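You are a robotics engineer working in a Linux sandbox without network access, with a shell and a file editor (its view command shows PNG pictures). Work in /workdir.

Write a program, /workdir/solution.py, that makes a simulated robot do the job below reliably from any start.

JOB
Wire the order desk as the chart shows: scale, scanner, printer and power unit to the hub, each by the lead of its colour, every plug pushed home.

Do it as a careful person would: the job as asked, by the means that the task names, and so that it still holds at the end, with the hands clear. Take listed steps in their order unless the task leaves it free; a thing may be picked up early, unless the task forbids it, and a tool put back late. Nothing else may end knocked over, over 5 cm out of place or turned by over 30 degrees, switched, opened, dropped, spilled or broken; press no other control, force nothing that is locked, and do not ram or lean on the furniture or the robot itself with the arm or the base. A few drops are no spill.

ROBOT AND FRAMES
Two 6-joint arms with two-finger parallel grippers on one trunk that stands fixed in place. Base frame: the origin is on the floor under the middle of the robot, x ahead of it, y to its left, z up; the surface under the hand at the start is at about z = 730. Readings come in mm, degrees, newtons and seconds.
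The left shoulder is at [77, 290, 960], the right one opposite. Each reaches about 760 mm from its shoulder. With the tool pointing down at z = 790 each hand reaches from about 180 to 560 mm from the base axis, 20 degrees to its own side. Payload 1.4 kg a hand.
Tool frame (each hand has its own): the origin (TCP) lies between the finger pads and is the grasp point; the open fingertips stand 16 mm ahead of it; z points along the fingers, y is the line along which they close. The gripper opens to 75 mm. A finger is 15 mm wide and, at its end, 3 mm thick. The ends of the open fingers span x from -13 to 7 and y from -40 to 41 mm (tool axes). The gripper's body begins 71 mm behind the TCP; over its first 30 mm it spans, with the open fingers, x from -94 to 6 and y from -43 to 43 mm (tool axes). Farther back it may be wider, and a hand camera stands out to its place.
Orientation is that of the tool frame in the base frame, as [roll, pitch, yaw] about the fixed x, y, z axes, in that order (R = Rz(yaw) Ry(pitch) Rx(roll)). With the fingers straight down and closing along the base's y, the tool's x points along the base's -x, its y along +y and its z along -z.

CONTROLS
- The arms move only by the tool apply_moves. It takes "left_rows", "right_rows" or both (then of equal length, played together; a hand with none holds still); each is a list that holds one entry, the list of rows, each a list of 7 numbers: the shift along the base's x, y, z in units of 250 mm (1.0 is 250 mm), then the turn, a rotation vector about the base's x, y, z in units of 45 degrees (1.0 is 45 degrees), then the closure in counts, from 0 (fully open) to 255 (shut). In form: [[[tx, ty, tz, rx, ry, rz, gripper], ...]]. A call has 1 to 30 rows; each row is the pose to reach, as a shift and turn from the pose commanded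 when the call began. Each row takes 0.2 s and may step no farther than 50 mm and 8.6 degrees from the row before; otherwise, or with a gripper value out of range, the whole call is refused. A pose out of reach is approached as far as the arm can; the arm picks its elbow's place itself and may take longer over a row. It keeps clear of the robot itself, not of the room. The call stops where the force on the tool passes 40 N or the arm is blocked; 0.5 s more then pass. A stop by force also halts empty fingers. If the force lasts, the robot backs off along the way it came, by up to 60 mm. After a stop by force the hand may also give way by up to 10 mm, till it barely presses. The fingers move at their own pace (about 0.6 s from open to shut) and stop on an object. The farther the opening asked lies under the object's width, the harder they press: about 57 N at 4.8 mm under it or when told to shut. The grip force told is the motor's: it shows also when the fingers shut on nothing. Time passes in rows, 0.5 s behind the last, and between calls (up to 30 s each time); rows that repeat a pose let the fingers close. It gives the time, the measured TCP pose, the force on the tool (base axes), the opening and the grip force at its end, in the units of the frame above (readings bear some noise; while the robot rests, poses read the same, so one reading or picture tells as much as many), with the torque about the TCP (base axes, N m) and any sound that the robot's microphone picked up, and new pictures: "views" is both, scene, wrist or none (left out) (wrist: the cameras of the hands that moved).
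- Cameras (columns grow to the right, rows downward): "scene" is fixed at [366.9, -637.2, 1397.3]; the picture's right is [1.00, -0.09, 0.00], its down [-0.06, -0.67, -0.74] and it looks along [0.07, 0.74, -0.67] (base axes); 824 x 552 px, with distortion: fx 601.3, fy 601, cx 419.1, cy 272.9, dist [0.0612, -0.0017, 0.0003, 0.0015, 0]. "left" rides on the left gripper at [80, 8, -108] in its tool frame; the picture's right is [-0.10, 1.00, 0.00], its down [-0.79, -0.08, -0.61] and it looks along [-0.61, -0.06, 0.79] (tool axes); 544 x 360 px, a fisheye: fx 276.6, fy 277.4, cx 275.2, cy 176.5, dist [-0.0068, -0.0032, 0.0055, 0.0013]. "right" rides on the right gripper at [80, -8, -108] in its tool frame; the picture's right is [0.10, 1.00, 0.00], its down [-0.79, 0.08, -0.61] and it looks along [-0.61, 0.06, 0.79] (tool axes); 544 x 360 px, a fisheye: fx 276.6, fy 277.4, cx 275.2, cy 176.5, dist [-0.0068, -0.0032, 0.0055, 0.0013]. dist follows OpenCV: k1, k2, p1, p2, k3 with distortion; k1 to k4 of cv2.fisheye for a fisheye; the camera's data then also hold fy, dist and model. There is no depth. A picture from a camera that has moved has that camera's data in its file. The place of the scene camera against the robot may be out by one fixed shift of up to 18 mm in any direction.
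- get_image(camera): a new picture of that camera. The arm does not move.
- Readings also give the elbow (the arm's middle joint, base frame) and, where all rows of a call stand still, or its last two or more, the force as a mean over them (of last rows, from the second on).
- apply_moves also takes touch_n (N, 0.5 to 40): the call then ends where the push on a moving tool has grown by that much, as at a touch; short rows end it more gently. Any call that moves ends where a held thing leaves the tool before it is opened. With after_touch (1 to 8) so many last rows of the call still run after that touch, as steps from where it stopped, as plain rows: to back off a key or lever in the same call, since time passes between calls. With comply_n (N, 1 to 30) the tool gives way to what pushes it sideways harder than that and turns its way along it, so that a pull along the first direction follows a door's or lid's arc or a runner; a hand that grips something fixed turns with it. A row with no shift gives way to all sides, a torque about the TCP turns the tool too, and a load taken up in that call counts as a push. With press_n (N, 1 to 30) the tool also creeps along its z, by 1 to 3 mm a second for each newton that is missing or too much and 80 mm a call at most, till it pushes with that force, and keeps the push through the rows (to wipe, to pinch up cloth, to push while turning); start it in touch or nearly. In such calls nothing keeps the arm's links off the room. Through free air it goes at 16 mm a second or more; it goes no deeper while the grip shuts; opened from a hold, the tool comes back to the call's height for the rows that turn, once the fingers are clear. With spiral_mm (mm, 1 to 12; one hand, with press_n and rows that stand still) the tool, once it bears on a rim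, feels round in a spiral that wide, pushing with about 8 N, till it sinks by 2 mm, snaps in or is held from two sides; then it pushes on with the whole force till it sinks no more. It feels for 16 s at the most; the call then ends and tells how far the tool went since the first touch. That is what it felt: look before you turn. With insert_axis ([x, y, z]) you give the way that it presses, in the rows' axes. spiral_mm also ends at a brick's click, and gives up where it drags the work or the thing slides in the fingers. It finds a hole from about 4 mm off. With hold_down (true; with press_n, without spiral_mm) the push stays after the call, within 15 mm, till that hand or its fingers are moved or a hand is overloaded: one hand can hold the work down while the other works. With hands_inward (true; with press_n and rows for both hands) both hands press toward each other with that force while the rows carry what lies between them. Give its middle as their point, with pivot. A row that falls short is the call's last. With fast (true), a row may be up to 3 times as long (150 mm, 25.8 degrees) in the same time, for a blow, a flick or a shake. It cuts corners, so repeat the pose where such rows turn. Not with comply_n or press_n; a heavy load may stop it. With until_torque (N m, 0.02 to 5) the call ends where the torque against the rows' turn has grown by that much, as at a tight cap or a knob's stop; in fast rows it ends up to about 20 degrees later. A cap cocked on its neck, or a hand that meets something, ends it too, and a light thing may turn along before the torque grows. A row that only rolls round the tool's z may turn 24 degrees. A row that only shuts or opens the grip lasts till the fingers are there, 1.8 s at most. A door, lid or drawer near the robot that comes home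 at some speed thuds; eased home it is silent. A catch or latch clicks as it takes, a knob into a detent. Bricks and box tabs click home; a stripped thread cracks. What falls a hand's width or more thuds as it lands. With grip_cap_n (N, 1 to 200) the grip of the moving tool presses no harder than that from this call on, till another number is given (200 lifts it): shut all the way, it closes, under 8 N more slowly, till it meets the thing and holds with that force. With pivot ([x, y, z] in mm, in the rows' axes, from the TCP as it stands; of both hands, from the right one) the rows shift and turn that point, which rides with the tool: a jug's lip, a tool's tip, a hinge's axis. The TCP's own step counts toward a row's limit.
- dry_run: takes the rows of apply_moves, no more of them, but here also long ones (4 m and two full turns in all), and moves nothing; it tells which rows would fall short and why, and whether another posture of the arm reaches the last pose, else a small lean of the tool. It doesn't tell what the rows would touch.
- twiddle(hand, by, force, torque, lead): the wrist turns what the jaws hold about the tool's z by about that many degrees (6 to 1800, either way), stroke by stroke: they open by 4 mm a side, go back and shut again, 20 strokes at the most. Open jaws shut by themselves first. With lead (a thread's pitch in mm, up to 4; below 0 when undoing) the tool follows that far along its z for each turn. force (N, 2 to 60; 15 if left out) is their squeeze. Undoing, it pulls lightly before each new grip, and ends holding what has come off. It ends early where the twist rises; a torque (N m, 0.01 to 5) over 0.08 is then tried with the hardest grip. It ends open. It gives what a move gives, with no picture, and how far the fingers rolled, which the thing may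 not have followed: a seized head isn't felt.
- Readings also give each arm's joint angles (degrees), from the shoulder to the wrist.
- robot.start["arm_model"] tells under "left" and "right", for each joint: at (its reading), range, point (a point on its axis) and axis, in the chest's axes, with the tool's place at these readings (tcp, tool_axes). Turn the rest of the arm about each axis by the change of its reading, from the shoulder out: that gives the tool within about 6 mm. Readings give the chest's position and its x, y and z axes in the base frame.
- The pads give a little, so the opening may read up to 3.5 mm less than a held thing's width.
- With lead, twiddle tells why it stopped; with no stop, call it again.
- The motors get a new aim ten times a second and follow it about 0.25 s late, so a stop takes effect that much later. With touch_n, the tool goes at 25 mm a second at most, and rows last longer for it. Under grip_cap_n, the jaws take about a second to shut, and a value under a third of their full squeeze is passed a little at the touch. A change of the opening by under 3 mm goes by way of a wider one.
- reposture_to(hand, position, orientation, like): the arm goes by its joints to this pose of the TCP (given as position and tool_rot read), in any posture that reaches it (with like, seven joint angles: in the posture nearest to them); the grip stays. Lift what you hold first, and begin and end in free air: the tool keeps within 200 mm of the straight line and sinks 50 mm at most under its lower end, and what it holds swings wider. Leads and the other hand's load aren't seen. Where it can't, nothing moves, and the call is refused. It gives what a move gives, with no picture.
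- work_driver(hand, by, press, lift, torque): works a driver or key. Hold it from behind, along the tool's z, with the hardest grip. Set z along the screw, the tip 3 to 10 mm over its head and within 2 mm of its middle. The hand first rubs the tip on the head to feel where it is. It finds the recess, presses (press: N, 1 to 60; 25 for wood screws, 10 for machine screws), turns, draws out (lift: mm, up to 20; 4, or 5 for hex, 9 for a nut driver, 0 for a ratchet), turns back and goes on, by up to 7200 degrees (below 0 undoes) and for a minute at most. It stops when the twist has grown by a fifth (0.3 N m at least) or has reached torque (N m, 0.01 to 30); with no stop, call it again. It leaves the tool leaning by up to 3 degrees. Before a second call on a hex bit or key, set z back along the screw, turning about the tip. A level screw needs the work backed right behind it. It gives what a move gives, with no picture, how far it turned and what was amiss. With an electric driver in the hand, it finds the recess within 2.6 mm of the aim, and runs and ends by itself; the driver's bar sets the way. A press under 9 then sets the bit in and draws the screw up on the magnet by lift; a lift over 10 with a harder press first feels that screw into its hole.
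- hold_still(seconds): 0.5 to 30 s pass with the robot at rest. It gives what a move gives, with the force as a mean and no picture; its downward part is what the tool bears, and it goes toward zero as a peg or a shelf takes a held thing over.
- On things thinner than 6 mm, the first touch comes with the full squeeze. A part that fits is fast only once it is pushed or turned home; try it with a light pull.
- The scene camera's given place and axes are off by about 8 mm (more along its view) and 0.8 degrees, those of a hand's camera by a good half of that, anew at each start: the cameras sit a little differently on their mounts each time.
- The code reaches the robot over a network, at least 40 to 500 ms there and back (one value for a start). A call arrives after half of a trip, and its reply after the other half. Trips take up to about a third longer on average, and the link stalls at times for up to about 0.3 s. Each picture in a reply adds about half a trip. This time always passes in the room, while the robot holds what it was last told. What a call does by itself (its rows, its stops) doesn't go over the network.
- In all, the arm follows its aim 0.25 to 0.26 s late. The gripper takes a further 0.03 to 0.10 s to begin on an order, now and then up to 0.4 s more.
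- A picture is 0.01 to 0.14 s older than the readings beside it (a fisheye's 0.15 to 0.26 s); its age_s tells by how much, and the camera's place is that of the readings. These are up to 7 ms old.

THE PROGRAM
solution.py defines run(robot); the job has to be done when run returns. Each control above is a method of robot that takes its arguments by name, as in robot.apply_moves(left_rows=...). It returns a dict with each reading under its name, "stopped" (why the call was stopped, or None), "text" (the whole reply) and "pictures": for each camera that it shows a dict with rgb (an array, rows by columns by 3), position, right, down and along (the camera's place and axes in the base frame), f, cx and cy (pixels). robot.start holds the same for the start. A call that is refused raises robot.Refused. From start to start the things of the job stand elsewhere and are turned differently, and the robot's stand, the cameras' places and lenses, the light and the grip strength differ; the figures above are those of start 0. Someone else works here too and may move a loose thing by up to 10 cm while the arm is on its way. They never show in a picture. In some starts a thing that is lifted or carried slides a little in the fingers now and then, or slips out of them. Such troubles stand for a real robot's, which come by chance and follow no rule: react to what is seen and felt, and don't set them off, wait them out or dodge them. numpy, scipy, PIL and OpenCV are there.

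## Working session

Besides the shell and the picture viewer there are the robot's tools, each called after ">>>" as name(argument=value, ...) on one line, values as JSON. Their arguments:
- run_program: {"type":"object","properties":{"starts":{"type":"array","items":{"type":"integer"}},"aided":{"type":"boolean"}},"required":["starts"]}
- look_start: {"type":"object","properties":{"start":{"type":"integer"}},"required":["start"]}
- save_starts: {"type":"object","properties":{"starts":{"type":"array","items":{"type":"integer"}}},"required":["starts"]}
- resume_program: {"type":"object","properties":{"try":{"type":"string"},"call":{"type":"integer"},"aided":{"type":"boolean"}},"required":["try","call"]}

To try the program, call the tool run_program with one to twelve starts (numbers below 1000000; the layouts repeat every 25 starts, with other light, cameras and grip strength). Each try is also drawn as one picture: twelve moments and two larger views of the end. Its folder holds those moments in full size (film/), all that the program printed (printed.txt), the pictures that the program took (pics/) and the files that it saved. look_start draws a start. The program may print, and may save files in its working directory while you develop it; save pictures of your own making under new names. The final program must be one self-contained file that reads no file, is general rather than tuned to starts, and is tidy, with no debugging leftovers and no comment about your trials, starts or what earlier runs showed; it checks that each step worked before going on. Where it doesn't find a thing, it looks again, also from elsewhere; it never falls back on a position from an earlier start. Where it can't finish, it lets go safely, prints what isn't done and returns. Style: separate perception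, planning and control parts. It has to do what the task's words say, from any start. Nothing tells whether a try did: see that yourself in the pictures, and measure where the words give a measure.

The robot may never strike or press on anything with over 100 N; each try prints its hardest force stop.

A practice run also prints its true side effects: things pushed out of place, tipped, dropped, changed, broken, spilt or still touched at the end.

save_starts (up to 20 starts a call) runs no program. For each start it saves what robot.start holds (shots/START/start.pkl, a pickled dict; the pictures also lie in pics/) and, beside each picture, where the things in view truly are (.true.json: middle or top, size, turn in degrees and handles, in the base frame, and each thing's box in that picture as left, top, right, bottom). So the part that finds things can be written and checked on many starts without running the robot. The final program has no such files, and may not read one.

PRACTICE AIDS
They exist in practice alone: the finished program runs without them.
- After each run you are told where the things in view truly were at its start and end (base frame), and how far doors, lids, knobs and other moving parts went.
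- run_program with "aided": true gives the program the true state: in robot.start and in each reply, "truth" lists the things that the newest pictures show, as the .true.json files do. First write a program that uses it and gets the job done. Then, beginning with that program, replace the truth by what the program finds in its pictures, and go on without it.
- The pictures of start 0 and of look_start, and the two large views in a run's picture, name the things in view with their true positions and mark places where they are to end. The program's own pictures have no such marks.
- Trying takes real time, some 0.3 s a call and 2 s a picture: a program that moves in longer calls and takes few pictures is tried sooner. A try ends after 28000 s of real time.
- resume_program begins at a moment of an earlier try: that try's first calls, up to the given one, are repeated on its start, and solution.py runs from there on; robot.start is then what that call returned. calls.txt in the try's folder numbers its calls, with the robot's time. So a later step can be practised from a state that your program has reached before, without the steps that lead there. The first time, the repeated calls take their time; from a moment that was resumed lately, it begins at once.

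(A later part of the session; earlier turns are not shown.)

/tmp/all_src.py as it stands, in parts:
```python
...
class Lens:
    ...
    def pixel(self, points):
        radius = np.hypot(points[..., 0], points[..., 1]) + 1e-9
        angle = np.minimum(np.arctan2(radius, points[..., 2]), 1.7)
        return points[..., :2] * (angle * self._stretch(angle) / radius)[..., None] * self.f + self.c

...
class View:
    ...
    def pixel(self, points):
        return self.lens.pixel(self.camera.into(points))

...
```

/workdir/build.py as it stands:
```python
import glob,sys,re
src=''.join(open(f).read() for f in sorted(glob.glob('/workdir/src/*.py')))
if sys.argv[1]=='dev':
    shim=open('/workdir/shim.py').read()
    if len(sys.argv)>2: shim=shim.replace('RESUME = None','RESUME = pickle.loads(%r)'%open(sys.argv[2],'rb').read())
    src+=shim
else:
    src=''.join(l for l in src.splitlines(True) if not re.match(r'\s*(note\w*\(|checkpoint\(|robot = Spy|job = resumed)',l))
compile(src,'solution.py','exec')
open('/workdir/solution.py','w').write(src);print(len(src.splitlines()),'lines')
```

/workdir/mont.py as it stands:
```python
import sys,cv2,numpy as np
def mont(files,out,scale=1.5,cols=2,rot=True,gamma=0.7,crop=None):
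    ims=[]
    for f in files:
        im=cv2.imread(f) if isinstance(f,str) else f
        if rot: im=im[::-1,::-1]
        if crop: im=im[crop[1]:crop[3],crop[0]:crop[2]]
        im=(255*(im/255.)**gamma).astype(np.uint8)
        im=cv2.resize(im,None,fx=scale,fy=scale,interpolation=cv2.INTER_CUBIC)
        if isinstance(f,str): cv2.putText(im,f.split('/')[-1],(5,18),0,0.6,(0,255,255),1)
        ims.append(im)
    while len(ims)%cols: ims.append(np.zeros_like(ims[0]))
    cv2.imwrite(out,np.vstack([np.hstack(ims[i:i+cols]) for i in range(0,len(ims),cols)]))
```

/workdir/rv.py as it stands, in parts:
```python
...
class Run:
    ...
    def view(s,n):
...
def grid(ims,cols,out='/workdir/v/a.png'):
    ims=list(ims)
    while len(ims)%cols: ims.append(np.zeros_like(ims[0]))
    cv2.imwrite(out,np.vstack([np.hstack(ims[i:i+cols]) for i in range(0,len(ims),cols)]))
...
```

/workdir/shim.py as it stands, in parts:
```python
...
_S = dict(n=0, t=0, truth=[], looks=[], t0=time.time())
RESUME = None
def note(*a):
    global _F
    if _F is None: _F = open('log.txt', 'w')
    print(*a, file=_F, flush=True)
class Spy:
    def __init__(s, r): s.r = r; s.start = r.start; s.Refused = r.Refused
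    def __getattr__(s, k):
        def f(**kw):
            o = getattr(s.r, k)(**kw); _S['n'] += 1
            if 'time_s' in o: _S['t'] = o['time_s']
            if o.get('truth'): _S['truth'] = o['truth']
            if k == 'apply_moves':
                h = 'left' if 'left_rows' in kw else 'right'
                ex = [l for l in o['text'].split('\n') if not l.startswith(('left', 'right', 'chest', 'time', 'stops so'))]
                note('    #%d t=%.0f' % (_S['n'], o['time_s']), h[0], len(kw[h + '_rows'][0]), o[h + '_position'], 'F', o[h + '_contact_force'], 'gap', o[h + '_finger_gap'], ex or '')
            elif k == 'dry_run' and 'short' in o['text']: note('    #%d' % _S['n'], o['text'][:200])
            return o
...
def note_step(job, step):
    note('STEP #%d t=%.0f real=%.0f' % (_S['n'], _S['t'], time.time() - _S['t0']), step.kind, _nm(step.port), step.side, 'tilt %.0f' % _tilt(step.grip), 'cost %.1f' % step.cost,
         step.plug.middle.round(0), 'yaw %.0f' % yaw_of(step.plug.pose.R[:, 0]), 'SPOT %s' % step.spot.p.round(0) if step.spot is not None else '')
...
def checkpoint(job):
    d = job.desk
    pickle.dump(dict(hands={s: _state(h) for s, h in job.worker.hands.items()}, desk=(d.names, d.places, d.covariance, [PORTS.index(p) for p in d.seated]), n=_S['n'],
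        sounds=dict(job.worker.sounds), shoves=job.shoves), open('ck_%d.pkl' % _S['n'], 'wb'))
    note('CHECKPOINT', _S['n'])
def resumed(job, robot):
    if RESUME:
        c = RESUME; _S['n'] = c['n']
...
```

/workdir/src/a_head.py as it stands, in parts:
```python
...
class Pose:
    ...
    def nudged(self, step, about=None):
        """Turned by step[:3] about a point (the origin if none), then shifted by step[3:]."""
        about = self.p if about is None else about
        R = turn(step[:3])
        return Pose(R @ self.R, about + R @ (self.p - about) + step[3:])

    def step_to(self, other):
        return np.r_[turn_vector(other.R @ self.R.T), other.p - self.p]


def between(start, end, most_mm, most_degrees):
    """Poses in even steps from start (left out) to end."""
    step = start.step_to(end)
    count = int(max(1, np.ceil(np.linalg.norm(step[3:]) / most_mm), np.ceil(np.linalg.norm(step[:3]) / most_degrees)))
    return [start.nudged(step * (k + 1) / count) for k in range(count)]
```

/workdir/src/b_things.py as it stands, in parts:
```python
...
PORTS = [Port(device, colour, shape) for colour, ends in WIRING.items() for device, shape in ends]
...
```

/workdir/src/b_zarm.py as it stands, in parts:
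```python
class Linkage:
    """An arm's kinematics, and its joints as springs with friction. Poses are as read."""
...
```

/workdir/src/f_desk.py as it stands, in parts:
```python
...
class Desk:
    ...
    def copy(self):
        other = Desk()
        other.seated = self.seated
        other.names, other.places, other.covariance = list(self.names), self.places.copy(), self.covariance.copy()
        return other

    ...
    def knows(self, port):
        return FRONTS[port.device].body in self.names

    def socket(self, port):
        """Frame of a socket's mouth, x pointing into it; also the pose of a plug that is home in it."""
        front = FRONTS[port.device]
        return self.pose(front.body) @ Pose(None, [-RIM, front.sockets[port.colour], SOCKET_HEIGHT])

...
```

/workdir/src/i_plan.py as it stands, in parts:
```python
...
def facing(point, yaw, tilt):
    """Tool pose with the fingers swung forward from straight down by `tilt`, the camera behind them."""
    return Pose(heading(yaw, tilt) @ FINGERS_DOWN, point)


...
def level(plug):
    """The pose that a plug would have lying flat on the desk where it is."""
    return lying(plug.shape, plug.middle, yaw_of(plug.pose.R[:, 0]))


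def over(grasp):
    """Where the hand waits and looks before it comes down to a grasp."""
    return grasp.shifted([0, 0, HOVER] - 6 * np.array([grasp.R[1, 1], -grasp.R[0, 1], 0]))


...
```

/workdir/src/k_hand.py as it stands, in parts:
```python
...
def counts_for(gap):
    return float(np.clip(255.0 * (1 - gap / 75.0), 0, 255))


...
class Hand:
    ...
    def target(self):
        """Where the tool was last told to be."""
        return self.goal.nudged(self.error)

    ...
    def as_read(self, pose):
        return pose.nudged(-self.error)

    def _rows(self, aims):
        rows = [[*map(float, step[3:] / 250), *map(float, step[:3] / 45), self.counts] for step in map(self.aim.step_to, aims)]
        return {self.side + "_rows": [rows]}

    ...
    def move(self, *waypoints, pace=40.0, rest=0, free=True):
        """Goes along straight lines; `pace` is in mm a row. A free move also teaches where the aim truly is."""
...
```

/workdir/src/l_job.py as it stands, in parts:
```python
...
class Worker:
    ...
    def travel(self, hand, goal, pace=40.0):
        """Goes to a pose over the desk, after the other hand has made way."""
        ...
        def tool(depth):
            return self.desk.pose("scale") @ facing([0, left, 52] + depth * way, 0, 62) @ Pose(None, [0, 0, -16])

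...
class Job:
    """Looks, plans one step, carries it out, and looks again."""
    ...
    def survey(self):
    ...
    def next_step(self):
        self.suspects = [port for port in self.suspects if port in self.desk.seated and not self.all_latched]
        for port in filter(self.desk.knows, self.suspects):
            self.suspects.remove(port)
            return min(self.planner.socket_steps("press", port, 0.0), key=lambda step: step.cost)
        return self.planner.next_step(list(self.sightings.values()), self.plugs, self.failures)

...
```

```bash
cd /workdir && grep -n "do not get down" -B14 runs/017_start7/log.txt | cut -c1-200 | sed -n 1,50p
```

```text
227-    #142 t=191 r 2 [320.0, -11.4, 820.3] F [0.2, 0.2, 0.6] gap 28.1 
228-   look #143 r {'hub': 26, 'scanner': 3, 'power': 8, 'printer': 11, 'scale': 27} [ 1.28  1.96  1.2  -2.48 -2.55 -3.02]
229-  sight [('USB-A', 0.93, array([-0.05, -0.14,  0.02])), ('USB-C', 0.72, array([ 0.32,  0.2 , -0.15]))]
230-    #144 t=192 r 2 [320.0, -10.9, 820.3] F [0.3, 0.3, 0.1] gap 28.1 
231-   look #145 r {'hub': 26, 'scanner': 3, 'power': 8, 'printer': 10, 'scale': 22} [ 1.29  2.04  1.27 -2.47 -2.54 -2.84]
232-  sight [('USB-A', 0.93, array([ 0.08,  0.11, -0.01])), ('USB-C', 0.69, array([ 0.51,  0.43, -0.18]))]
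233-    #146 t=194 r 2 [319.8, -10.7, 820.7] F [0.0, 0.0, 0.4] gap 28.1 
234-    #147 t=195 r 2 [328.0, -9.4, 802.4] F [-1.4, -2.8, 0.1] gap 28.1 
235-    #148 t=196 r 2 [328.3, -7.0, 794.9] F [-0.1, 0.8, -0.5] gap 28.1 
236-   look #149 r {'hub': 25, 'scanner': 2, 'power': 8, 'printer': 10, 'scale': 23} [ 1.26  1.86  1.31 -2.4  -2.91 -1.55]
237-  closer (0.98, array([-0.03, -0.18,  0.  ]))
238-    #150 t=197 r 5 [328.0, -5.8, 786.8] F [-0.3, 0.4, 0.6] gap 28.1 
239-  down [ -3.71 -25.35  39.34] pitch 0.6
240-    #151 t=199 r 4 [320.9, -11.4, 822.8] F [0.5, -0.3, -0.5] gap 28.1 
241:SETBACK the fingers do not get down to the plug
--
260-    #164 t=217 r 2 [364.2, -296.6, 815.1] F [-0.6, 0.2, 0.4] gap 26.2 
261-   look #165 r {'hub': 22, 'power': 5, 'printer': 13} [ 2.36 -0.43  1.39  0.09  0.79  4.28]
262-  sight [('network', 0.93, array([ 0.38,  0.3 , -0.  ]))]
263-    #166 t=219 r 2 [364.5, -295.9, 815.0] F [0.1, 0.1, 0.7] gap 26.2 
264-   look #167 r {'hub': 22, 'power': 6, 'printer': 10} [ 2.35 -0.31  1.28 -0.4   0.02  4.35]
265-  sight [('network', 0.91, array([0.11, 0.09, 0.  ]))]
266-    #168 t=220 r 2 [364.5, -295.6, 815.0] F [-0.2, -0.5, -0.2] gap 26.2 
267-    #169 t=221 r 2 [373.2, -293.6, 794.6] F [-1.5, -0.5, 0.7] gap 26.2 
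268-    #170 t=222 r 2 [371.3, -293.3, 786.1] F [-0.3, 0.1, 0.6] gap 26.2 
269-   look #171 r {'hub': 20, 'power': 2, 'printer': 8} [ 2.38 -0.43  1.45 -0.46  0.07  4.06]
270-  closer (1.0, array([-0.45, -0.4 ,  0.  ]))
271-    #172 t=224 r 4 [371.2, -294.1, 778.1] F [-0.1, 0.6, 0.4] gap 26.2 
272-  down [ -7.43 -28.25  36.26] pitch 0.5
273-    #173 t=225 r 4 [362.8, -295.2, 815.6] F [0.1, 0.8, -0.8] gap 26.2 
274:SETBACK the fingers do not get down to the plug
--
288-    #181 t=236 l 2 [316.0, 53.3, 828.0] F [-0.2, 1.0, -0.3] gap 28.6 
289-   look #182 l {'hub': 32, 'scanner': 8, 'power': 8, 'printer': 10, 'scale': 27} [-0.18  0.72  1.77  2.34  6.04 -3.23]
290-  sight [('USB-A', 0.92, array([ 0.21,  0.04, -0.03])), ('USB-C', 0.79, array([ 0.99, -1.37, -0.3 ]))]
291-    #183 t=237 l 2 [317.0, 53.4, 828.5] F [-0.3, 0.1, 0.9] gap 28.6 
292-   look #184 l {'hub': 32, 'scanner': 7, 'power': 8, 'printer': 12, 'scale': 27} [-0.14  0.66  1.61  1.78  5.35 -3.63]
293-  sight [('USB-A', 0.92, array([-0.04,  0.15, -0.  ])), ('USB-C', 0.79, array([ 0.74, -1.27, -0.26]))]
294-    #185 t=239 l 2 [316.3, 55.0, 828.1] F [-0.3, 0.3, 0.2] gap 28.6 
295-    #186 t=240 l 2 [322.9, 58.3, 808.2] F [-0.1, 0.5, 0.7] gap 28.6 
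296-    #187 t=241 l 2 [322.9, 55.3, 799.6] F [-0.2, -0.4, 0.6] gap 28.6 
297-   look #188 l {'hub': 31, 'scanner': 7, 'power': 7, 'printer': 5, 'scale': 28} [-0.11  0.77  1.76  2.57  6.43 -3.17]
298-  closer (0.98, array([-0.13,  0.05,  0.  ]))
299-    #189 t=243 l 5 [322.5, 54.2, 792.0] F [0.0, 0.6, 1.4] gap 28.6 
300-  down [11.82 42.9  42.93] pitch 0.0
301-    #190 t=244 l 4 [314.4, 54.7, 830.1] F [0.9, 0.4, -0.8] gap 28.6 
302:SETBACK the fingers do not get down to the plug
--
317-    #199 t=257 r 2 [405.6, -463.8, 814.0] F [-1.1, 1.2, 0.6] gap 26.2 
318-   look #200 r {'power': 7, 'printer': 7} [ 2.23 -2.    0.96  1.8  -1.02  5.23]
```

```bash
cd /workdir && sed -n 205,227p runs/017_start7/log.txt | cut -c1-260; grep -hoE "\['.*\]$" runs/017_*/log.txt | grep -v bank | sed -E 's/[0-9.-]+/N/g' | sort | uniq -c | sort -rn | cut -c1-250; sed -n 130,142p runs/017_start7/calls.txt | cut -c1-250
```

```text
    #127 t=171 l 1 [460.0, 13.6, 786.0] F [-0.7, 1.7, -0.2] gap 27.8 
    #128 t=173 l 5 [440.0, 13.3, 819.9] F [0.0, -0.7, -0.9] gap 27.8 
   look #129 l {'hub': 33, 'scanner': 10, 'power': 4, 'scale': 17} [-0.54  1.1   1.21  2.72  5.51 -5.26]
SEAT r/hub [-0.9  0.1  0.6] 0.92
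CHECKPOINT 129
    #130 t=175 l 7 [335.6, 54.2, 878.5] F [-0.1, -0.1, -0.9] gap 75.1 
   look #131 l {'hub': 21, 'scanner': 8, 'power': 5, 'printer': 7, 'scale': 26} [ 0.28  1.02  2.01  0.46  3.22 -2.16]
    #132 t=178 l 7 [337.6, 245.5, 872.9] F [0.6, 0.0, 0.0] gap 75.1 
   look #133 l {'hub': 21, 'scanner': 8, 'scale': 23} [-1.    1.    2.05 -0.33  0.12  0.61]
    #134 t=181 r 8 [337.3, -121.5, 869.1] F [-0.7, -1.2, 0.4] gap 75.1 
   look #135 r {'hub': 21, 'scanner': 9, 'power': 3, 'printer': 13, 'scale': 19} [ 2.59  1.55  0.25 -1.65 -0.48  0.5 ]
    #136 t=183 r 4 [312.5, -199.5, 870.2] F [2.9, 2.0, 0.7] gap 75.1 
    #137 t=184 l 6 [310.7, 150.2, 868.9] F [-1.3, 0.5, -0.4] gap 75.1 
   look #138 l {'hub': 35, 'power': 4, 'scale': 21} [-0.17  1.02  2.52  1.49  2.24  0.98]
PLUGS y/sca(291,190|13|0.92) y/hub(333,17|12|0.92) b/hub(380,-262|14|0.92) b/pri(424,-434|13|0.90) missing []
 map ['bank', 'scale', 'printer'] [[486.7, -50.2, 0.1], [490.4, 171.9, 12.1], [481.0, -264.2, -1.7]]
 options p:y/hub:r42=1.6 p:b/hub:r42=2.1 p:b/pri:r42=2.9 m:b/pri:r35=4.8 m:b/hub:r20=4.9 m:y/hub:l35=5.2 m:y/sca:l5=5.6
STEP #138 t=184 real=347 plug y/hub right tilt 42 cost 1.6 [333.  18. 735.] yaw 12 
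    #139 t=188 l 7 [308.9, 362.3, 868.1] F [-0.7, -1.5, -0.5] gap 75.1 
    #140 t=189 r 8 [317.3, -17.7, 816.9] F [-0.6, -1.2, 0.5] gap 28.1 
   look #141 r {'hub': 27, 'scanner': 4, 'power': 8, 'printer': 11, 'scale': 26} [ 1.35  2.08  1.14 -2.22 -2.73 -2.85]
  sight [('USB-A', 0.92, array([-0.12,  1.51, -0.06])), ('USB-C', 0.71, array([ 0.04,  1.76, -0.18]))]
    #142 t=191 r 2 [320.0, -11.4, 820.3] F [0.2, 0.2, 0.6] gap 28.1 
     28 ['w/hub']
     24 ['stopped in row N (left hand): the arm was blocked; the commanded pose is now the measured one']
     22 ['heard: snap']
     22 ['heard: snap', 'stopped in row N (left hand): the arm was blocked; the commanded pose is now the measured one']
     12 ['stopped in row N (right hand): the arm was blocked; the commanded pose is now the measured one']
     12 ['heard: snap', 'stopped in row N (right hand): the arm was blocked; the commanded pose is now the measured one']
      9 ['heard: pop']
      4 ['heard: pop', 'stopped in row N (left hand): the arm was blocked; the commanded pose is now the measured one']
      1 ['y/sca', 'y/hub', 'b/hub', 'b/pri']
      1 ['w/hub', 'y/hub']
130 175.4 s apply_moves
131 175.5 s get_image
132 178.0 s apply_moves
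133 178.1 s get_image
134 180.8 s apply_moves
135 180.8 s get_image
136 182.7 s apply_moves
137 184.5 s apply_moves
138 184.6 s get_image
139 187.6 s apply_moves
140 189.3 s apply_moves
141 189.4 s get_image
142 190.8 s apply_moves
```

```bash
cd /workdir && python - <<'E'
p='shim.py';s=open(p).read()
s=s.replace("('left', 'right', 'chest', 'time', 'stops so')","('left_', 'right_', 'chest', 'time', 'stops so')")
s=s.replace("    note('CHECKPOINT', _S['n'])\n","    note('CHECKPOINT', _S['n'])\n    if _S['t'] > 1000: note('END cut'); raise SystemExit\n")
open(p,'w').write(s)
E
cat > /tmp/p1.py <<'E'

def run(robot):
    robot = Spy(robot)
    job = resumed(Job(robot), robot)
    job.survey()
    step = job.next_step()
    note_step(job, step)
    w = job.worker; hand = w.hands[step.side]
    goal = over(level(step.plug) @ step.grip)
    hand.counts = counts_for(28)
    orig = hand._call
    def call(control, **kw):
        r = orig(control, **kw); note(r['text']); note({k: v for k, v in r.items() if k not in ('text', 'pictures', 'truth') and not k.startswith(('left_', 'right_'))}); return r
    hand._call = call
    w.travel(hand, goal)
    note('miss', hand.tool.step_to(goal))
    hand.aim = hand.goal = hand.read
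    for g in (goal, level(step.plug) @ step.grip):
        note(robot.dry_run(**hand._rows([hand.as_read(p) for p in between(hand.target, g, 10, 3)]))['text'])
E
python probe.py /tmp/p1.py runs/017_start7/ck_129.pkl; cat probe.py
```

```text
2121 lines
import sys,subprocess
subprocess.run(['python','/workdir/build.py','dev']+sys.argv[2:])
open('/workdir/solution.py','a').write(open(sys.argv[1]).read())
```

>>> resume_program(try="017_start7", call=129, aided=true)

```text
start 7: the program crashed; ended at 173 s after 0 calls; force stops 0; side effects: none; picture: runs/018_start7/film.png
truly, at the start (base frame, mm): red lead middle [325.0, 70.0, 733.0]; red plug middle [406.0, 119.0, 736.0], turned -81.0 degrees; red plug middle [416.0, 48.0, 735.0], turned -81.0 degrees; yellow lead middle [214.0, 81.0, 732.0]; yellow plug middle [288.0, 189.0, 734.0], turned -77.0 degrees; yellow plug middle [330.0, 18.0, 735.0], turned -77.0 degrees; blue lead middle [305.0, -373.0, 732.0]; blue plug middle [424.0, -433.0, 736.0], turned -75.0 degrees; blue plug middle [380.0, -263.0, 736.0], turned -75.0 degrees; white lead middle [332.0, -44.0, 733.0]; white plug middle [414.0, -89.0, 736.0], turned -96.0 degrees; white plug middle [422.0, -18.0, 736.0], turned -96.0 degrees; slip printer middle [568.0, -311.0, 794.0], turned -92.0 degrees; postal scale middle [563.0, 253.0, 768.0], turned -78.0 degrees
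truly, at the end (base frame, mm): red lead middle [385.0, 55.0, 757.0]; red plug middle [473.0, 91.0, 770.0], turned -89.0 degrees; red plug middle [471.0, 19.0, 770.0], turned -90.0 degrees; yellow lead middle [214.0, 81.0, 732.0]; yellow plug middle [288.0, 189.0, 734.0], turned -77.0 degrees; yellow plug middle [330.0, 18.0, 735.0], turned -77.0 degrees; blue lead middle [305.0, -373.0, 732.0]; blue plug middle [424.0, -433.0, 736.0], turned -75.0 degrees; blue plug middle [380.0, -263.0, 736.0], turned -75.0 degrees; white lead middle [385.0, -155.0, 758.0]; white plug middle [471.0, -191.0, 770.0], turned -90.0 degrees; white plug middle [471.0, -119.0, 770.0], turned -91.0 degrees; postal scale middle [563.0, 253.0, 768.0], turned -78.0 degrees; slip printer middle [568.0, -311.0, 794.0], turned -92.0 degrees; wiring chart middle [805.0, -98.0, 868.0], turned -90.0 degrees
Traceback (most recent call last):
  File "solution.py", line 2125, in run
    job = resumed(Job(robot), robot)
                  ~~~^^^^^^^
  File "solution.py", line 1884, in __init__
    self.worker = Worker(robot, self.desk)
                  ~~~~~~^^^^^^^^^^^^^^^^^^
  File "solution.py", line 1663, in __init__
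    self.hands = {side: Hand(robot, side, self.sounds) for side in ("left", "right")}
                        ~~~~^^^^^^^^^^^^^^^^^^^^^^^^^^
  File "solution.py", line 1416, in __init__
    picture = robot.start["pictures"][side]
              ~~~~~~~~~~~~~~~~~~~~~~~^^^^^^
KeyError: 'right'
```

```bash
cd /workdir && python - <<'E'
p='shim.py';s=open(p).read()
s=s.replace("    def __init__(s, r): s.r = r; s.start = r.start; s.Refused = r.Refused\n",
"""    def __init__(s, r):
        s.r = r; s.start = r.start; s.Refused = r.Refused
        if RESUME:
            for p in RESUME['start']['pictures'].values(): p['rgb'] = np.zeros((360, 544, 3), np.uint8)
            s.start = {**RESUME['start'], **r.start, 'pictures': RESUME['start']['pictures']}
        pickle.dump({**s.start, 'pictures': {k: {a: b for a, b in p.items() if a != 'rgb'} for k, p in s.start['pictures'].items()}}, open('start.pkl', 'wb'))
""")
open(p,'w').write(s)
p='build.py';s=open(p).read()
s=s.replace("""    if len(sys.argv)>2: shim=shim.replace('RESUME = None','RESUME = pickle.loads(%r)'%open(sys.argv[2],'rb').read())
""","""    if len(sys.argv)>2:
        import pickle,os
        d=os.path.dirname(sys.argv[2]);c=pickle.load(open(sys.argv[2],'rb'))
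        f=d+'/start.pkl' if os.path.exists(d+'/start.pkl') else 'shots/%s/start.pkl'%d.split('start')[-1]
        c['start']=pickle.load(open(f,'rb'))
        for p in c['start']['pictures'].values(): p.pop('rgb',None)
        shim=shim.replace('RESUME = None','RESUME = pickle.loads(%r)'%pickle.dumps(c))
""")
open(p,'w').write(s)
E
python probe.py /tmp/p1.py runs/017_start7/ck_129.pkl
```

```text
2126 lines
```

>>> resume_program(try="017_start7", call=129, aided=true)

```text
start 7: the program ran to its end; ended at 190 s after 14 calls; force stops 0; side effects: none; picture: runs/019_start7/film.png
truly, at the start (base frame, mm): red lead middle [325.0, 70.0, 733.0]; red plug middle [406.0, 119.0, 736.0], turned -81.0 degrees; red plug middle [416.0, 48.0, 735.0], turned -81.0 degrees; yellow lead middle [214.0, 81.0, 732.0]; yellow plug middle [288.0, 189.0, 734.0], turned -77.0 degrees; yellow plug middle [330.0, 18.0, 735.0], turned -77.0 degrees; blue lead middle [305.0, -373.0, 732.0]; blue plug middle [424.0, -433.0, 736.0], turned -75.0 degrees; blue plug middle [380.0, -263.0, 736.0], turned -75.0 degrees; white lead middle [332.0, -44.0, 733.0]; white plug middle [414.0, -89.0, 736.0], turned -96.0 degrees; white plug middle [422.0, -18.0, 736.0], turned -96.0 degrees; slip printer middle [568.0, -311.0, 794.0], turned -92.0 degrees; postal scale middle [563.0, 253.0, 768.0], turned -78.0 degrees
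truly, at the end (base frame, mm): red lead middle [385.0, 55.0, 757.0]; red plug middle [473.0, 91.0, 770.0], turned -89.0 degrees; red plug middle [471.0, 19.0, 770.0], turned -90.0 degrees; yellow lead middle [214.0, 81.0, 732.0]; yellow plug middle [288.0, 189.0, 734.0], turned -77.0 degrees; yellow plug middle [330.0, 18.0, 735.0], turned -77.0 degrees; blue lead middle [305.0, -373.0, 732.0]; blue plug middle [424.0, -433.0, 736.0], turned -75.0 degrees; blue plug middle [380.0, -263.0, 736.0], turned -75.0 degrees; white lead middle [385.0, -155.0, 758.0]; white plug middle [471.0, -191.0, 770.0], turned -90.0 degrees; white plug middle [471.0, -119.0, 770.0], turned -91.0 degrees; postal scale middle [563.0, 253.0, 768.0], turned -78.0 degrees; slip printer middle [568.0, -311.0, 794.0], turned -92.0 degrees
```

```bash
cd /workdir && tail -60 runs/019_start7/log.txt | cut -c1-420 | grep -vE "^(left_|right_|chest|time_s)"
```

```text
    #130 t=175 l 7 [334.4, 54.0, 876.8] F [-0.1, -0.5, -0.4] gap 75.1 ["left joints allow a turn about the tool's z of: [170.0, -70.0]"]
   look #131 l {'hub': 20, 'scanner': 8, 'power': 7, 'printer': 7, 'scale': 26} [ 0.13  1.19  2.04  0.78  3.42 -1.55]
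    #132 t=178 l 7 [337.3, 245.7, 872.6] F [1.0, -0.3, -0.4] gap 75.1 ["left joints allow a turn about the tool's z of: [130.0, -110.0]"]
   look #133 l {'hub': 20, 'scanner': 8, 'scale': 25} [-0.99  1.02  2.14 -0.56 -0.03  0.69]
    #134 t=180 r 8 [337.2, -121.7, 869.4] F [-0.6, -1.3, 0.8] gap 75.1 ["right joints allow a turn about the tool's z of: [80.0, -160.0]"]
   look #135 r {'hub': 19, 'scanner': 9, 'power': 3, 'printer': 14, 'scale': 17} [ 2.64  1.44  0.17 -1.68 -0.4   0.54]
    #136 t=183 r 7 [338.4, -310.5, 869.5] F [0.6, -0.4, 0.0] gap 75.1 ["right joints allow a turn about the tool's z of: [120.0, -120.0]"]
   look #137 r {'hub': 29, 'printer': 12} [ 3.11 -0.37  0.75  1.14  2.02  2.6 ]
    #138 t=185 l 6 [311.6, 150.0, 869.0] F [-0.8, 1.3, 0.0] gap 75.1 ["left joints allow a turn about the tool's z of: [180.0, -70.0]"]
   look #139 l {'hub': 34, 'power': 3, 'scale': 20} [-0.19  1.01  2.44  1.23  2.88  0.63]
 options p:y/hub:r42=1.5 p:b/hub:r42=2.1 p:b/pri:r42=2.9 m:b/pri:r35=4.8 m:b/hub:r20=4.9 m:y/hub:l35=5.1 m:y/sca:l5=5.6
STEP #139 t=185 real=20 plug y/hub right tilt 42 cost 1.5 [333.  18. 735.] yaw 12 
    #140 t=188 l 7 [309.1, 362.1, 869.3] F [-0.5, -0.5, 0.6] gap 75.1 ["left joints allow a turn about the tool's z of: [100.0, -140.0]"]
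    #141 t=190 r 11 [317.4, -18.0, 811.6] F [-0.3, -0.9, -0.2] gap 28.6 ["right hand out of reach, approached as far as the arm can: row 9 (row 9: the arm would meet the robot's body; short by 31.0 mm and 2.0 degrees)", "right joints allow a turn about the tool's z of: [0.0, -160.0]"]
right hand out of reach, approached as far as the arm can: row 9 (row 9: the arm would meet the robot's body; short by 31.0 mm and 2.0 degrees)
right joints allow a turn about the tool's z of: [0.0, -160.0]
stops so far: 4
{'stopped': None, 'time_s': 190.1, 'right hand out of reach, approached as far as the arm can': "row 9 (row 9: the arm would meet the robot's body; short by 31.0 mm and 2.0 degrees)", "right joints allow a turn about the tool's z of": [0.0, -160.0], 'chest position': [-0.0, 0.1, 959.8], 'chest axes': [[1.0, 0.0, 0.0], [0.0, 1.0, 0.0], [0.0, 0.0, 1.0]], 'stops so far': 4}
miss [  0.14  -2.02   1.1   -0.71  30.23 -30.3 ]
    #142 right hand would fall short: row 2, 3, 4 (row 2: the arm would meet the robot's body; short by 3.0 mm and 0.0 degrees; no clear posture reaches the last pose from here; it does with the tool turned by
right hand would fall short: row 2, 3, 4 (row 2: the arm would meet the robot's body; short by 3.0 mm and 0.0 degrees; no clear posture reaches the last pose from here; it does with the tool turned by [-10.0, 8.0, -8.0] degrees about the base axes)
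every row is in reach
```

```bash
cd /workdir && cat > /tmp/p1.py <<'E'

def run(robot):
    import re
    job = Job(robot)
    hand = job.worker.hands['right']; other = job.worker.hands['left']
    other.move(facing([310, 480, 870], 0, 15))
    hand.counts = counts_for(28)
    out = []
    for y in (-450, -300, -200, -120, -60, 0, 60, 140):
        hand.move(facing([400, y, 880], 0, 20))
        for z, tilt, yaw in itertools.product((747, 785, 810, 850), (-10, 15, 42, 50), (-45, 0, 45)):
            first = facing([420, y, z], yaw, tilt)
            pre = [hand.target.nudged(hand.target.step_to(first) * k / 5) for k in range(1, 6)]
            xs = 420 - 8 * np.arange(1, 26)
            t = robot.dry_run(**hand._rows(pre + [facing([x, y, z], yaw, tilt) for x in xs]))['text']
            m = re.search(r'\(row (\d+): ([^;]*); short by ([0-9.]+)', t)
            out.append((y, z, tilt, yaw, m and (int(m[1]), m[2], float(m[3]))))
    pickle.dump(out, open('reach.pkl', 'wb'))
E
python probe.py /tmp/p1.py
```

```text
2126 lines
```

>>> run_program(starts=[7], aided=true)

```text
start 7: the program ran to its end; ended at 34 s after 393 calls; force stops 0; side effects: none; picture: runs/020_start7/film.png
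truly, at the start (base frame, mm): red lead middle [325.0, 70.0, 733.0]; red plug middle [406.0, 119.0, 736.0], turned -81.0 degrees; red plug middle [416.0, 48.0, 735.0], turned -81.0 degrees; yellow lead middle [214.0, 81.0, 732.0]; yellow plug middle [288.0, 189.0, 734.0], turned -77.0 degrees; yellow plug middle [330.0, 18.0, 735.0], turned -77.0 degrees; blue lead middle [305.0, -373.0, 732.0]; blue plug middle [424.0, -433.0, 736.0], turned -75.0 degrees; blue plug middle [380.0, -263.0, 736.0], turned -75.0 degrees; white lead middle [332.0, -44.0, 733.0]; white plug middle [414.0, -89.0, 736.0], turned -96.0 degrees; white plug middle [422.0, -18.0, 736.0], turned -96.0 degrees; slip printer middle [568.0, -311.0, 794.0], turned -92.0 degrees; postal scale middle [563.0, 253.0, 768.0], turned -78.0 degrees
truly, at the end (base frame, mm): red lead middle [325.0, 70.0, 733.0]; red plug middle [406.0, 119.0, 736.0], turned -81.0 degrees; red plug middle [416.0, 48.0, 735.0], turned -81.0 degrees; yellow lead middle [214.0, 81.0, 732.0]; yellow plug middle [288.0, 189.0, 734.0], turned -77.0 degrees; yellow plug middle [330.0, 18.0, 735.0], turned -77.0 degrees; blue lead middle [305.0, -373.0, 732.0]; blue plug middle [424.0, -433.0, 736.0], turned -75.0 degrees; blue plug middle [380.0, -263.0, 736.0], turned -75.0 degrees; white lead middle [332.0, -44.0, 733.0]; white plug middle [414.0, -89.0, 736.0], turned -96.0 degrees; white plug middle [422.0, -18.0, 736.0], turned -96.0 degrees; postal scale middle [563.0, 253.0, 768.0], turned -78.0 degrees
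```

```bash
cd /workdir && cat > /tmp/q.py <<'E'
exec(open('/workdir/rv.py').read())
R=pickle.load(open('/workdir/runs/020_start7/reach.pkl','rb'))
st=pickle.load(open('/workdir/shots/7/start.pkl','rb'));LK=Linkage(st,'right')
print(Counter(r[4] and r[4][1] for r in R))
D={r[:4]:r[4] for r in R}
ys=sorted({r[0] for r in R})
print('camera x at the limit; ys',ys)
for tilt in (-10,15,42,50):
  for yaw in (-45,0,45):
    line='t%3d w%3d '%(tilt,yaw)
    for z in (747,785,850):
      for y in ys:
        m=D[y,z,tilt,yaw]
        if not m: line+='   .'
        elif m[0]<=5: line+='   P'
        else:
            x=420-8*(m[0]-5)+min(m[2],8);c=facing([x,y,z],yaw,tilt).out([80,0,-108])
            line+='%4d'%c[0] if 'body' in m[1] else '%3d*'%c[0]
      line+=' |'
    print(line)
E
python /tmp/q.py
```

```text
Counter({"the arm would meet the robot's body": 163, None: 156, "the arm can't take that pose from this posture": 28, 'joint 6 at its end (1 is at the shoulder)': 17, 'joint 4 at its end (1 is at the shoulder)': 16, 'joint 3 at its end (1 is at the shoulder)': 4})
camera x at the limit; ys [-450, -300, -200, -120, -60, 0, 60, 140]
t-10 w-45    .   .   .   .   .   .   .   P |   .   .   .   .   .   .   .   P |   .   .   .   .   .   .   .   P |
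t-10 w  0    .   .   .   .   .   .   P   P |   .   .   .   .   .   .   P   P |   .   .   .   .   .   P   P   P |
t-10 w 45    .   .   .   .   .   P   P   P |   .   .   .   .   .   P   P   P |   .   .   .   .   .   P   P   P |
t 15 w-45  193 193 193 193 193 193 193   P |   .   .   .   .   .   .   .   P |   .   .   .   .   .   .   .   P |
t 15 w  0    . 186 186 186 186 186 186 190 |   . 127 117   .   .   .   .   P |   . 151   .   .   .   .   .   P |
t 15 w 45    . 181 181 181 181 181 181 182 |   .   .   .   .   .   .   .   . |   .   .   .   .   .   .   .   P |
t 42 w-45  190 190 190 190 190 190198*   P | 195 195 195 195 195 195198*   P | 132   .   .   .148*174*321*   P |
t 42 w  0   99 184 184 184 184 184 184 184 |   . 191 190 190 190 190 190 192 |   . 128 120   .   .   .   .   . |
t 42 w 45    . 174 172 173 174 174 174 174 |   . 181 181 181 181 181 181 182 |   .   .   .   .   .   .   .   . |
t 50 w-45 169* 165 164 164181*213*237*   P | 195 195 195 195 195213*237*   P | 196 196 196 196 196213*   P   P |
t 50 w  0  124180* 156 157 157 157 157 157 |  93 189 189 189 189 189 189 189 |   . 189 189 189 189 189 189 189 |
t 50 w 45 141* 156181* 156 156 156 156 157 |141* 181181* 181 181 181 181 185 |141* 181 181 181 181 181 181 181 |
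```

```bash
cd /workdir && grep -E "^(PLUGS| options|STEP|SETBACK| map)" runs/017_start3/log.txt | cut -c1-230 | sed -n 1,75p
```

```text
PLUGS r/sca(462,309|36|0.93) r/hub(504,242|30|0.92) w/hub(481,7|-5|0.88) w/pow(475,-64|-3|0.89) y/sca(461,470|25|0.92) y/hub(537,310|23|0.90) b/hub(439,-96|4|0.89) b/pri(449,-273|0|0.77) missing []
 map ['bank', 'scale', 'printer'] [[536.6, 97.9, -0.2], [590.1, 307.1, 2.4], [580.1, -122.3, -15.4]]
STEP shove
PLUGS r/sca(462,309|36|0.93) r/hub(504,242|29|0.93) w/hub(481,7|-5|0.88) w/pow(475,-64|-3|0.89) y/sca(461,469|24|0.93) y/hub(537,309|23|0.90) b/hub(439,-96|4|0.89) b/pri(449,-273|0|0.77) missing []
 map ['bank', 'printer', 'scale'] [[536.6, 98.1, -0.2], [580.1, -122.2, -15.5], [594.6, 322.0, -2.9]]
 options p:w/pow:r42=3.3 p:w/hub:r42=3.5 p:b/hub:l42=3.6 p:r/hub:l50=3.7 p:b/pri:r42=3.9 p:y/sca:l42=6.0 m:y/sca:l35=6.2 m:b/hub:l35=6.7 m:b/pri:r35=6.9 m:r/sca:l35=7.2
STEP #48 t=85 real=140 plug w/pow right tilt 42 cost 3.3 [475. -64. 736.] yaw -4 
PLUGS r/sca(462,309|36|0.93) r/hub(504,242|30|0.93) w/hub(487,11|0|0.86) y/sca(461,469|24|0.93) y/hub(537,309|23|0.90) b/hub(439,-96|3|0.90) b/pri(450,-273|0|0.76) missing []
 map ['bank', 'printer', 'scale'] [[536.8, 98.1, -0.2], [580.2, -122.0, -15.2], [594.6, 322.2, -2.8]]
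 options p:w/hub:r42=2.8 p:b/pri:r42=3.5 p:b/hub:l42=3.6 p:r/hub:l50=3.7 p:y/sca:l42=6.0 m:y/sca:l35=6.2 m:b/hub:l35=6.7 m:b/pri:r35=6.9 m:w/hub:l35=6.9 m:r/sca:l35=7.2
STEP #87 t=148 real=248 plug w/hub right tilt 42 cost 2.8 [487.  12. 736.] yaw -1 
SETBACK the plug does not go in
PLUGS r/sca(462,309|36|0.93) r/hub(504,242|31|0.93) w/hub(470,24|16|0.84) y/sca(461,469|24|0.93) y/hub(537,309|23|0.90) b/hub(439,-96|4|0.87) b/pri(449,-273|0|0.77) missing []
 map ['bank', 'printer', 'scale'] [[536.9, 98.2, -0.1], [580.4, -122.1, -15.3], [594.8, 322.4, -2.8]]
 options p:b/pri:r42=3.5 p:r/hub:l50=3.6 p:b/hub:l42=3.7 p:w/hub:l42=4.2 p:y/sca:l42=6.0 m:y/sca:l35=6.3 m:b/hub:l35=6.8 m:b/pri:r35=6.9 m:w/hub:l35=7.0 m:r/sca:l35=7.2
STEP #152 t=262 real=463 plug b/pri right tilt 42 cost 3.5 [ 450. -274.  736.] yaw 0 
SETBACK the fingers do not get down to the plug
PLUGS r/sca(462,309|36|0.93) r/hub(504,242|31|0.93) w/hub(470,24|16|0.84) y/sca(461,469|24|0.93) y/hub(537,309|23|0.90) b/hub(439,-96|4|0.88) b/pri(467,-271|0|0.78) missing []
 map ['bank', 'printer', 'scale'] [[536.8, 98.4, -0.2], [580.4, -122.2, -15.4], [594.8, 322.5, -2.8]]
 options p:r/hub:l50=3.6 p:b/hub:l42=3.6 p:w/hub:l42=4.3 p:y/sca:l42=6.0 p:b/pri:r42=6.0 m:y/sca:l35=6.3 m:b/hub:l35=6.8 m:b/pri:r35=6.9 m:w/hub:l35=7.1 m:r/sca:l35=7.3
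STEP #163 t=277 real=490 plug r/hub left tilt 50 cost 3.6 [504. 243. 735.] yaw 31 
PLUGS r/sca(461,310|40|0.92) w/hub(470,24|15|0.88) y/sca(461,470|24|0.92) y/hub(537,310|24|0.88) b/hub(439,-96|4|0.88) b/pri(467,-271|0|0.78) missing []
 map ['bank', 'printer', 'scale'] [[536.8, 98.3, -0.1], [580.4, -122.2, -15.3], [594.7, 322.2, -2.8]]
 options p:r/sca:l50=2.5 p:b/hub:l42=3.2 p:w/hub:l42=3.8 p:b/pri:r42=5.6 m:y/sca:l35=5.9 m:b/hub:l35=6.4 m:b/pri:r35=6.5 m:r/sca:l35=6.6 m:w/hub:l35=6.6 p:y/sca:l42=10.5
STEP #195 t=328 real=578 plug r/sca left tilt 50 cost 2.5 [462. 311. 736.] yaw 40 
PLUGS w/hub(469,24|14|0.88) y/sca(461,470|25|0.91) y/hub(537,310|25|0.86) b/hub(439,-96|4|0.88) b/pri(467,-271|0|0.78) missing []
 map ['bank', 'printer', 'scale'] [[536.8, 98.4, -0.1], [580.4, -122.1, -15.4], [594.6, 322.1, -2.8]]
 options p:b/hub:l42=2.7 p:w/hub:l42=3.3 p:b/pri:r42=5.1 m:y/sca:l35=5.4 m:b/hub:l35=5.9 m:b/pri:r35=5.9 m:w/hub:l35=6.1 p:y/sca:l42=9.2
STEP #224 t=370 real=654 plug b/hub left tilt 42 cost 2.7 [440. -96. 736.] yaw 4 
PLUGS w/hub(482,34|20|0.89) y/sca(461,470|25|0.91) y/hub(537,310|24|0.90) b/pri(443,-190|-47|0.93) missing []
 map ['bank', 'printer', 'scale'] [[536.8, 98.3, -0.2], [580.2, -122.0, -15.3], [594.6, 322.1, -2.8]]
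 options p:w/hub:l42=3.3 p:b/pri:r42=4.5 m:y/sca:l35=5.4 m:w/hub:l35=6.1 m:b/pri:l35=6.2 p:y/sca:l42=9.3
STEP #255 t=421 real=749 plug w/hub left tilt 42 cost 3.3 [483.  35. 736.] yaw 20 
PLUGS y/sca(461,470|25|0.91) y/hub(537,310|25|0.89) b/pri(442,-190|-47|0.93) missing []
 map ['bank', 'printer', 'scale'] [[536.8, 98.1, -0.2], [580.1, -122.2, -15.3], [594.8, 322.1, -2.8]]
 options p:b/pri:r42=4.4 m:y/sca:l35=5.3 m:b/pri:l35=6.0 p:y/sca:l42=9.2
STEP #297 t=487 real=853 plug b/pri right tilt 42 cost 4.4 [ 443. -190.  736.] yaw -48 
SETBACK the fingers do not get down to the plug
PLUGS y/sca(461,470|25|0.91) y/hub(537,310|25|0.89) b/pri(445,-190|-47|0.93) missing []
 map ['bank', 'printer', 'scale'] [[536.8, 98.0, -0.2], [580.0, -122.2, -15.3], [594.8, 322.1, -2.8]]
 options m:y/sca:l35=5.3 m:b/pri:l35=6.0 p:b/pri:r42=6.9 p:y/sca:l42=9.2
STEP #318 t=515 real=897 move y/sca left tilt 35 cost 5.3 [462. 470. 735.] yaw 25 SPOT [519. 366. 735.]
PLUGS y/sca(508,367|-5|0.92) y/hub(537,308|33|0.80) b/pri(445,-190|-47|0.93) missing []
 map ['bank', 'printer', 'scale'] [[536.8, 98.1, -0.2], [580.0, -122.1, -15.3], [594.7, 322.0, -2.8]]
 options m:b/pri:l35=5.6 p:b/pri:r42=6.4 p:y/sca:l42=7.3 m:y/sca:l35=7.8
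STEP #338 t=543 real=944 move b/pri left tilt 35 cost 5.6 [ 446. -191.  736.] yaw -47 SPOT [ 505. -102.  736.]
PLUGS y/sca(508,367|-5|0.92) y/hub(537,308|33|0.80) b/pri(490,-96|-11|0.92) missing []
 map ['bank', 'printer', 'scale'] [[536.8, 98.1, -0.2], [580.1, -122.1, -15.3], [594.8, 322.0, -2.8]]
 options p:b/pri:r42=5.7 m:b/pri:r35=5.9 p:y/sca:l42=6.6 m:y/sca:l35=7.1
STEP #372 t=601 real=1031 plug b/pri right tilt 42 cost 5.7 [490. -97. 736.] yaw -12 
SETBACK the fingers do not get down to the plug
PLUGS y/sca(508,367|-5|0.92) y/hub(537,308|33|0.80) b/pri(500,-95|-6|0.89) missing []
 map ['bank', 'printer', 'scale'] [[536.8, 98.2, -0.2], [579.9, -122.2, -15.2], [594.9, 322.0, -2.8]]
 options m:b/pri:r35=5.8 p:y/sca:l42=6.5 p:b/pri:l46=6.8 m:y/sca:l35=7.0
STEP #397 t=640 real=1089 move b/pri right tilt 35 cost 5.8 [500. -95. 736.] yaw -6 SPOT [ 525. -107.  736.]
SETBACK the fingers do not get down to the plug
PLUGS y/sca(508,367|-5|0.92) y/hub(537,308|32|0.90) b/pri(509,-90|-2|0.88) missing ['w/hub']
 map ['bank', 'printer', 'scale'] [[536.8, 98.2, -0.2], [580.0, -122.2, -15.2], [594.9, 322.1, -2.8]]
 options p:y/sca:l42=6.5 p:b/pri:l46=6.8 m:y/sca:l35=7.0 m:b/pri:l35=8.3
STEP #429 t=690 real=1160 plug y/sca left tilt 42 cost 6.5 [509. 368. 734.] yaw -6 
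PLUGS y/hub(537,301|59|0.77) b/pri(509,-90|-2|0.88) missing ['w/hub']
 map ['bank', 'printer', 'scale'] [[536.7, 98.2, -0.2], [580.1, -122.1, -15.2], [594.3, 322.1, -2.9]]
 options u:r/hub:l46=8.5 u:y/sca:l42=8.7 p:b/pri:l46=9.8 m:b/pri:l35=11.4
STEP #461 t=738 real=1237 unplug r/hub left tilt 46 cost 8.5 [523. 167. 770.] yaw -0 SPOT [480. 187. 735.]
PLUGS r/hub(477,181|-8|0.91) y/hub(537,302|59|0.77) b/pri(510,-90|-1|0.89) missing ['w/hub']
 map ['bank', 'printer', 'scale'] [[536.7, 98.3, -0.1], [580.1, -122.1, -15.2], [594.4, 322.1, -2.9]]
 options p:r/hub:l46=3.9 m:r/hub:l35=6.3 p:b/pri:l46=8.2 u:y/sca:l42=8.7 m:b/pri:l35=9.8
STEP #495 t=797 real=1336 plug r/hub left tilt 46 cost 3.9 [477. 182. 735.] yaw -9 
PLUGS y/hub(536,302|59|0.76) b/pri(510,-90|-1|0.89) missing ['w/hub']
 map ['bank', 'printer', 'scale'] [[536.5, 98.3, -0.2], [579.8, -122.2, -15.3], [594.5, 322.2, -2.9]]
 options u:y/sca:l42=8.6 p:b/pri:l46=10.6 u:r/hub:l46=11.0 m:b/pri:l35=12.0
STEP #534 t=858 real=1441 unplug y/sca left tilt 42 cost 8.6 [580. 323. 770.] yaw -3 SPOT [519. 366. 735.]
PLUGS y/sca(506,366|0|0.90) y/hub(535,300|57|0.73) b/pri(510,-90|-1|0.89) missing ['w/hub']
 map ['bank', 'printer', 'scale'] [[536.7, 98.3, -0.2], [580.1, -122.2, -15.2], [594.5, 322.1, -2.8]]
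 options p:y/sca:l42=6.2 m:y/sca:l35=9.4 p:b/pri:l46=10.0 u:r/hub:l46=11.1 m:b/pri:l35=11.4
```

```bash
cd /workdir && cat > /tmp/q.py <<'E'
exec(open('/workdir/rv.py').read())
r=Run('017_start3');ims=[]
ns=sorted(r.by)
print([n for n in ns if n<50 or 280<n<312])
for n in (6,33,283,310,429,ns[-1]):
    v=r.view(n)
    im=np.clip(v.rgb,0,255).astype(np.uint8);im=(255*(im/255)**.7).astype(np.uint8)[:,:,::-1].copy()
    for port in PORTS:
        if v.desk.knows(port):
            for px in v.pixel(v.desk.socket(port).out([(x, y, port.shape.height / 2 - 1) for x in (-14,-4) for y in (-3,  3)])): cv2.circle(im,tuple(px.round().astype(int)),0,(0,255,0),-1)
    ims.append(im[::-1,::-1])
grid(ims,3)
E
python /tmp/q.py
```

```text
[2, 4, 6, 8, 10, 12, 14, 17, 20, 23, 25, 27, 33, 35, 37, 40, 43, 46, 48, 283, 285, 287, 290, 293, 295, 297, 299, 301, 303, 306, 310]
```

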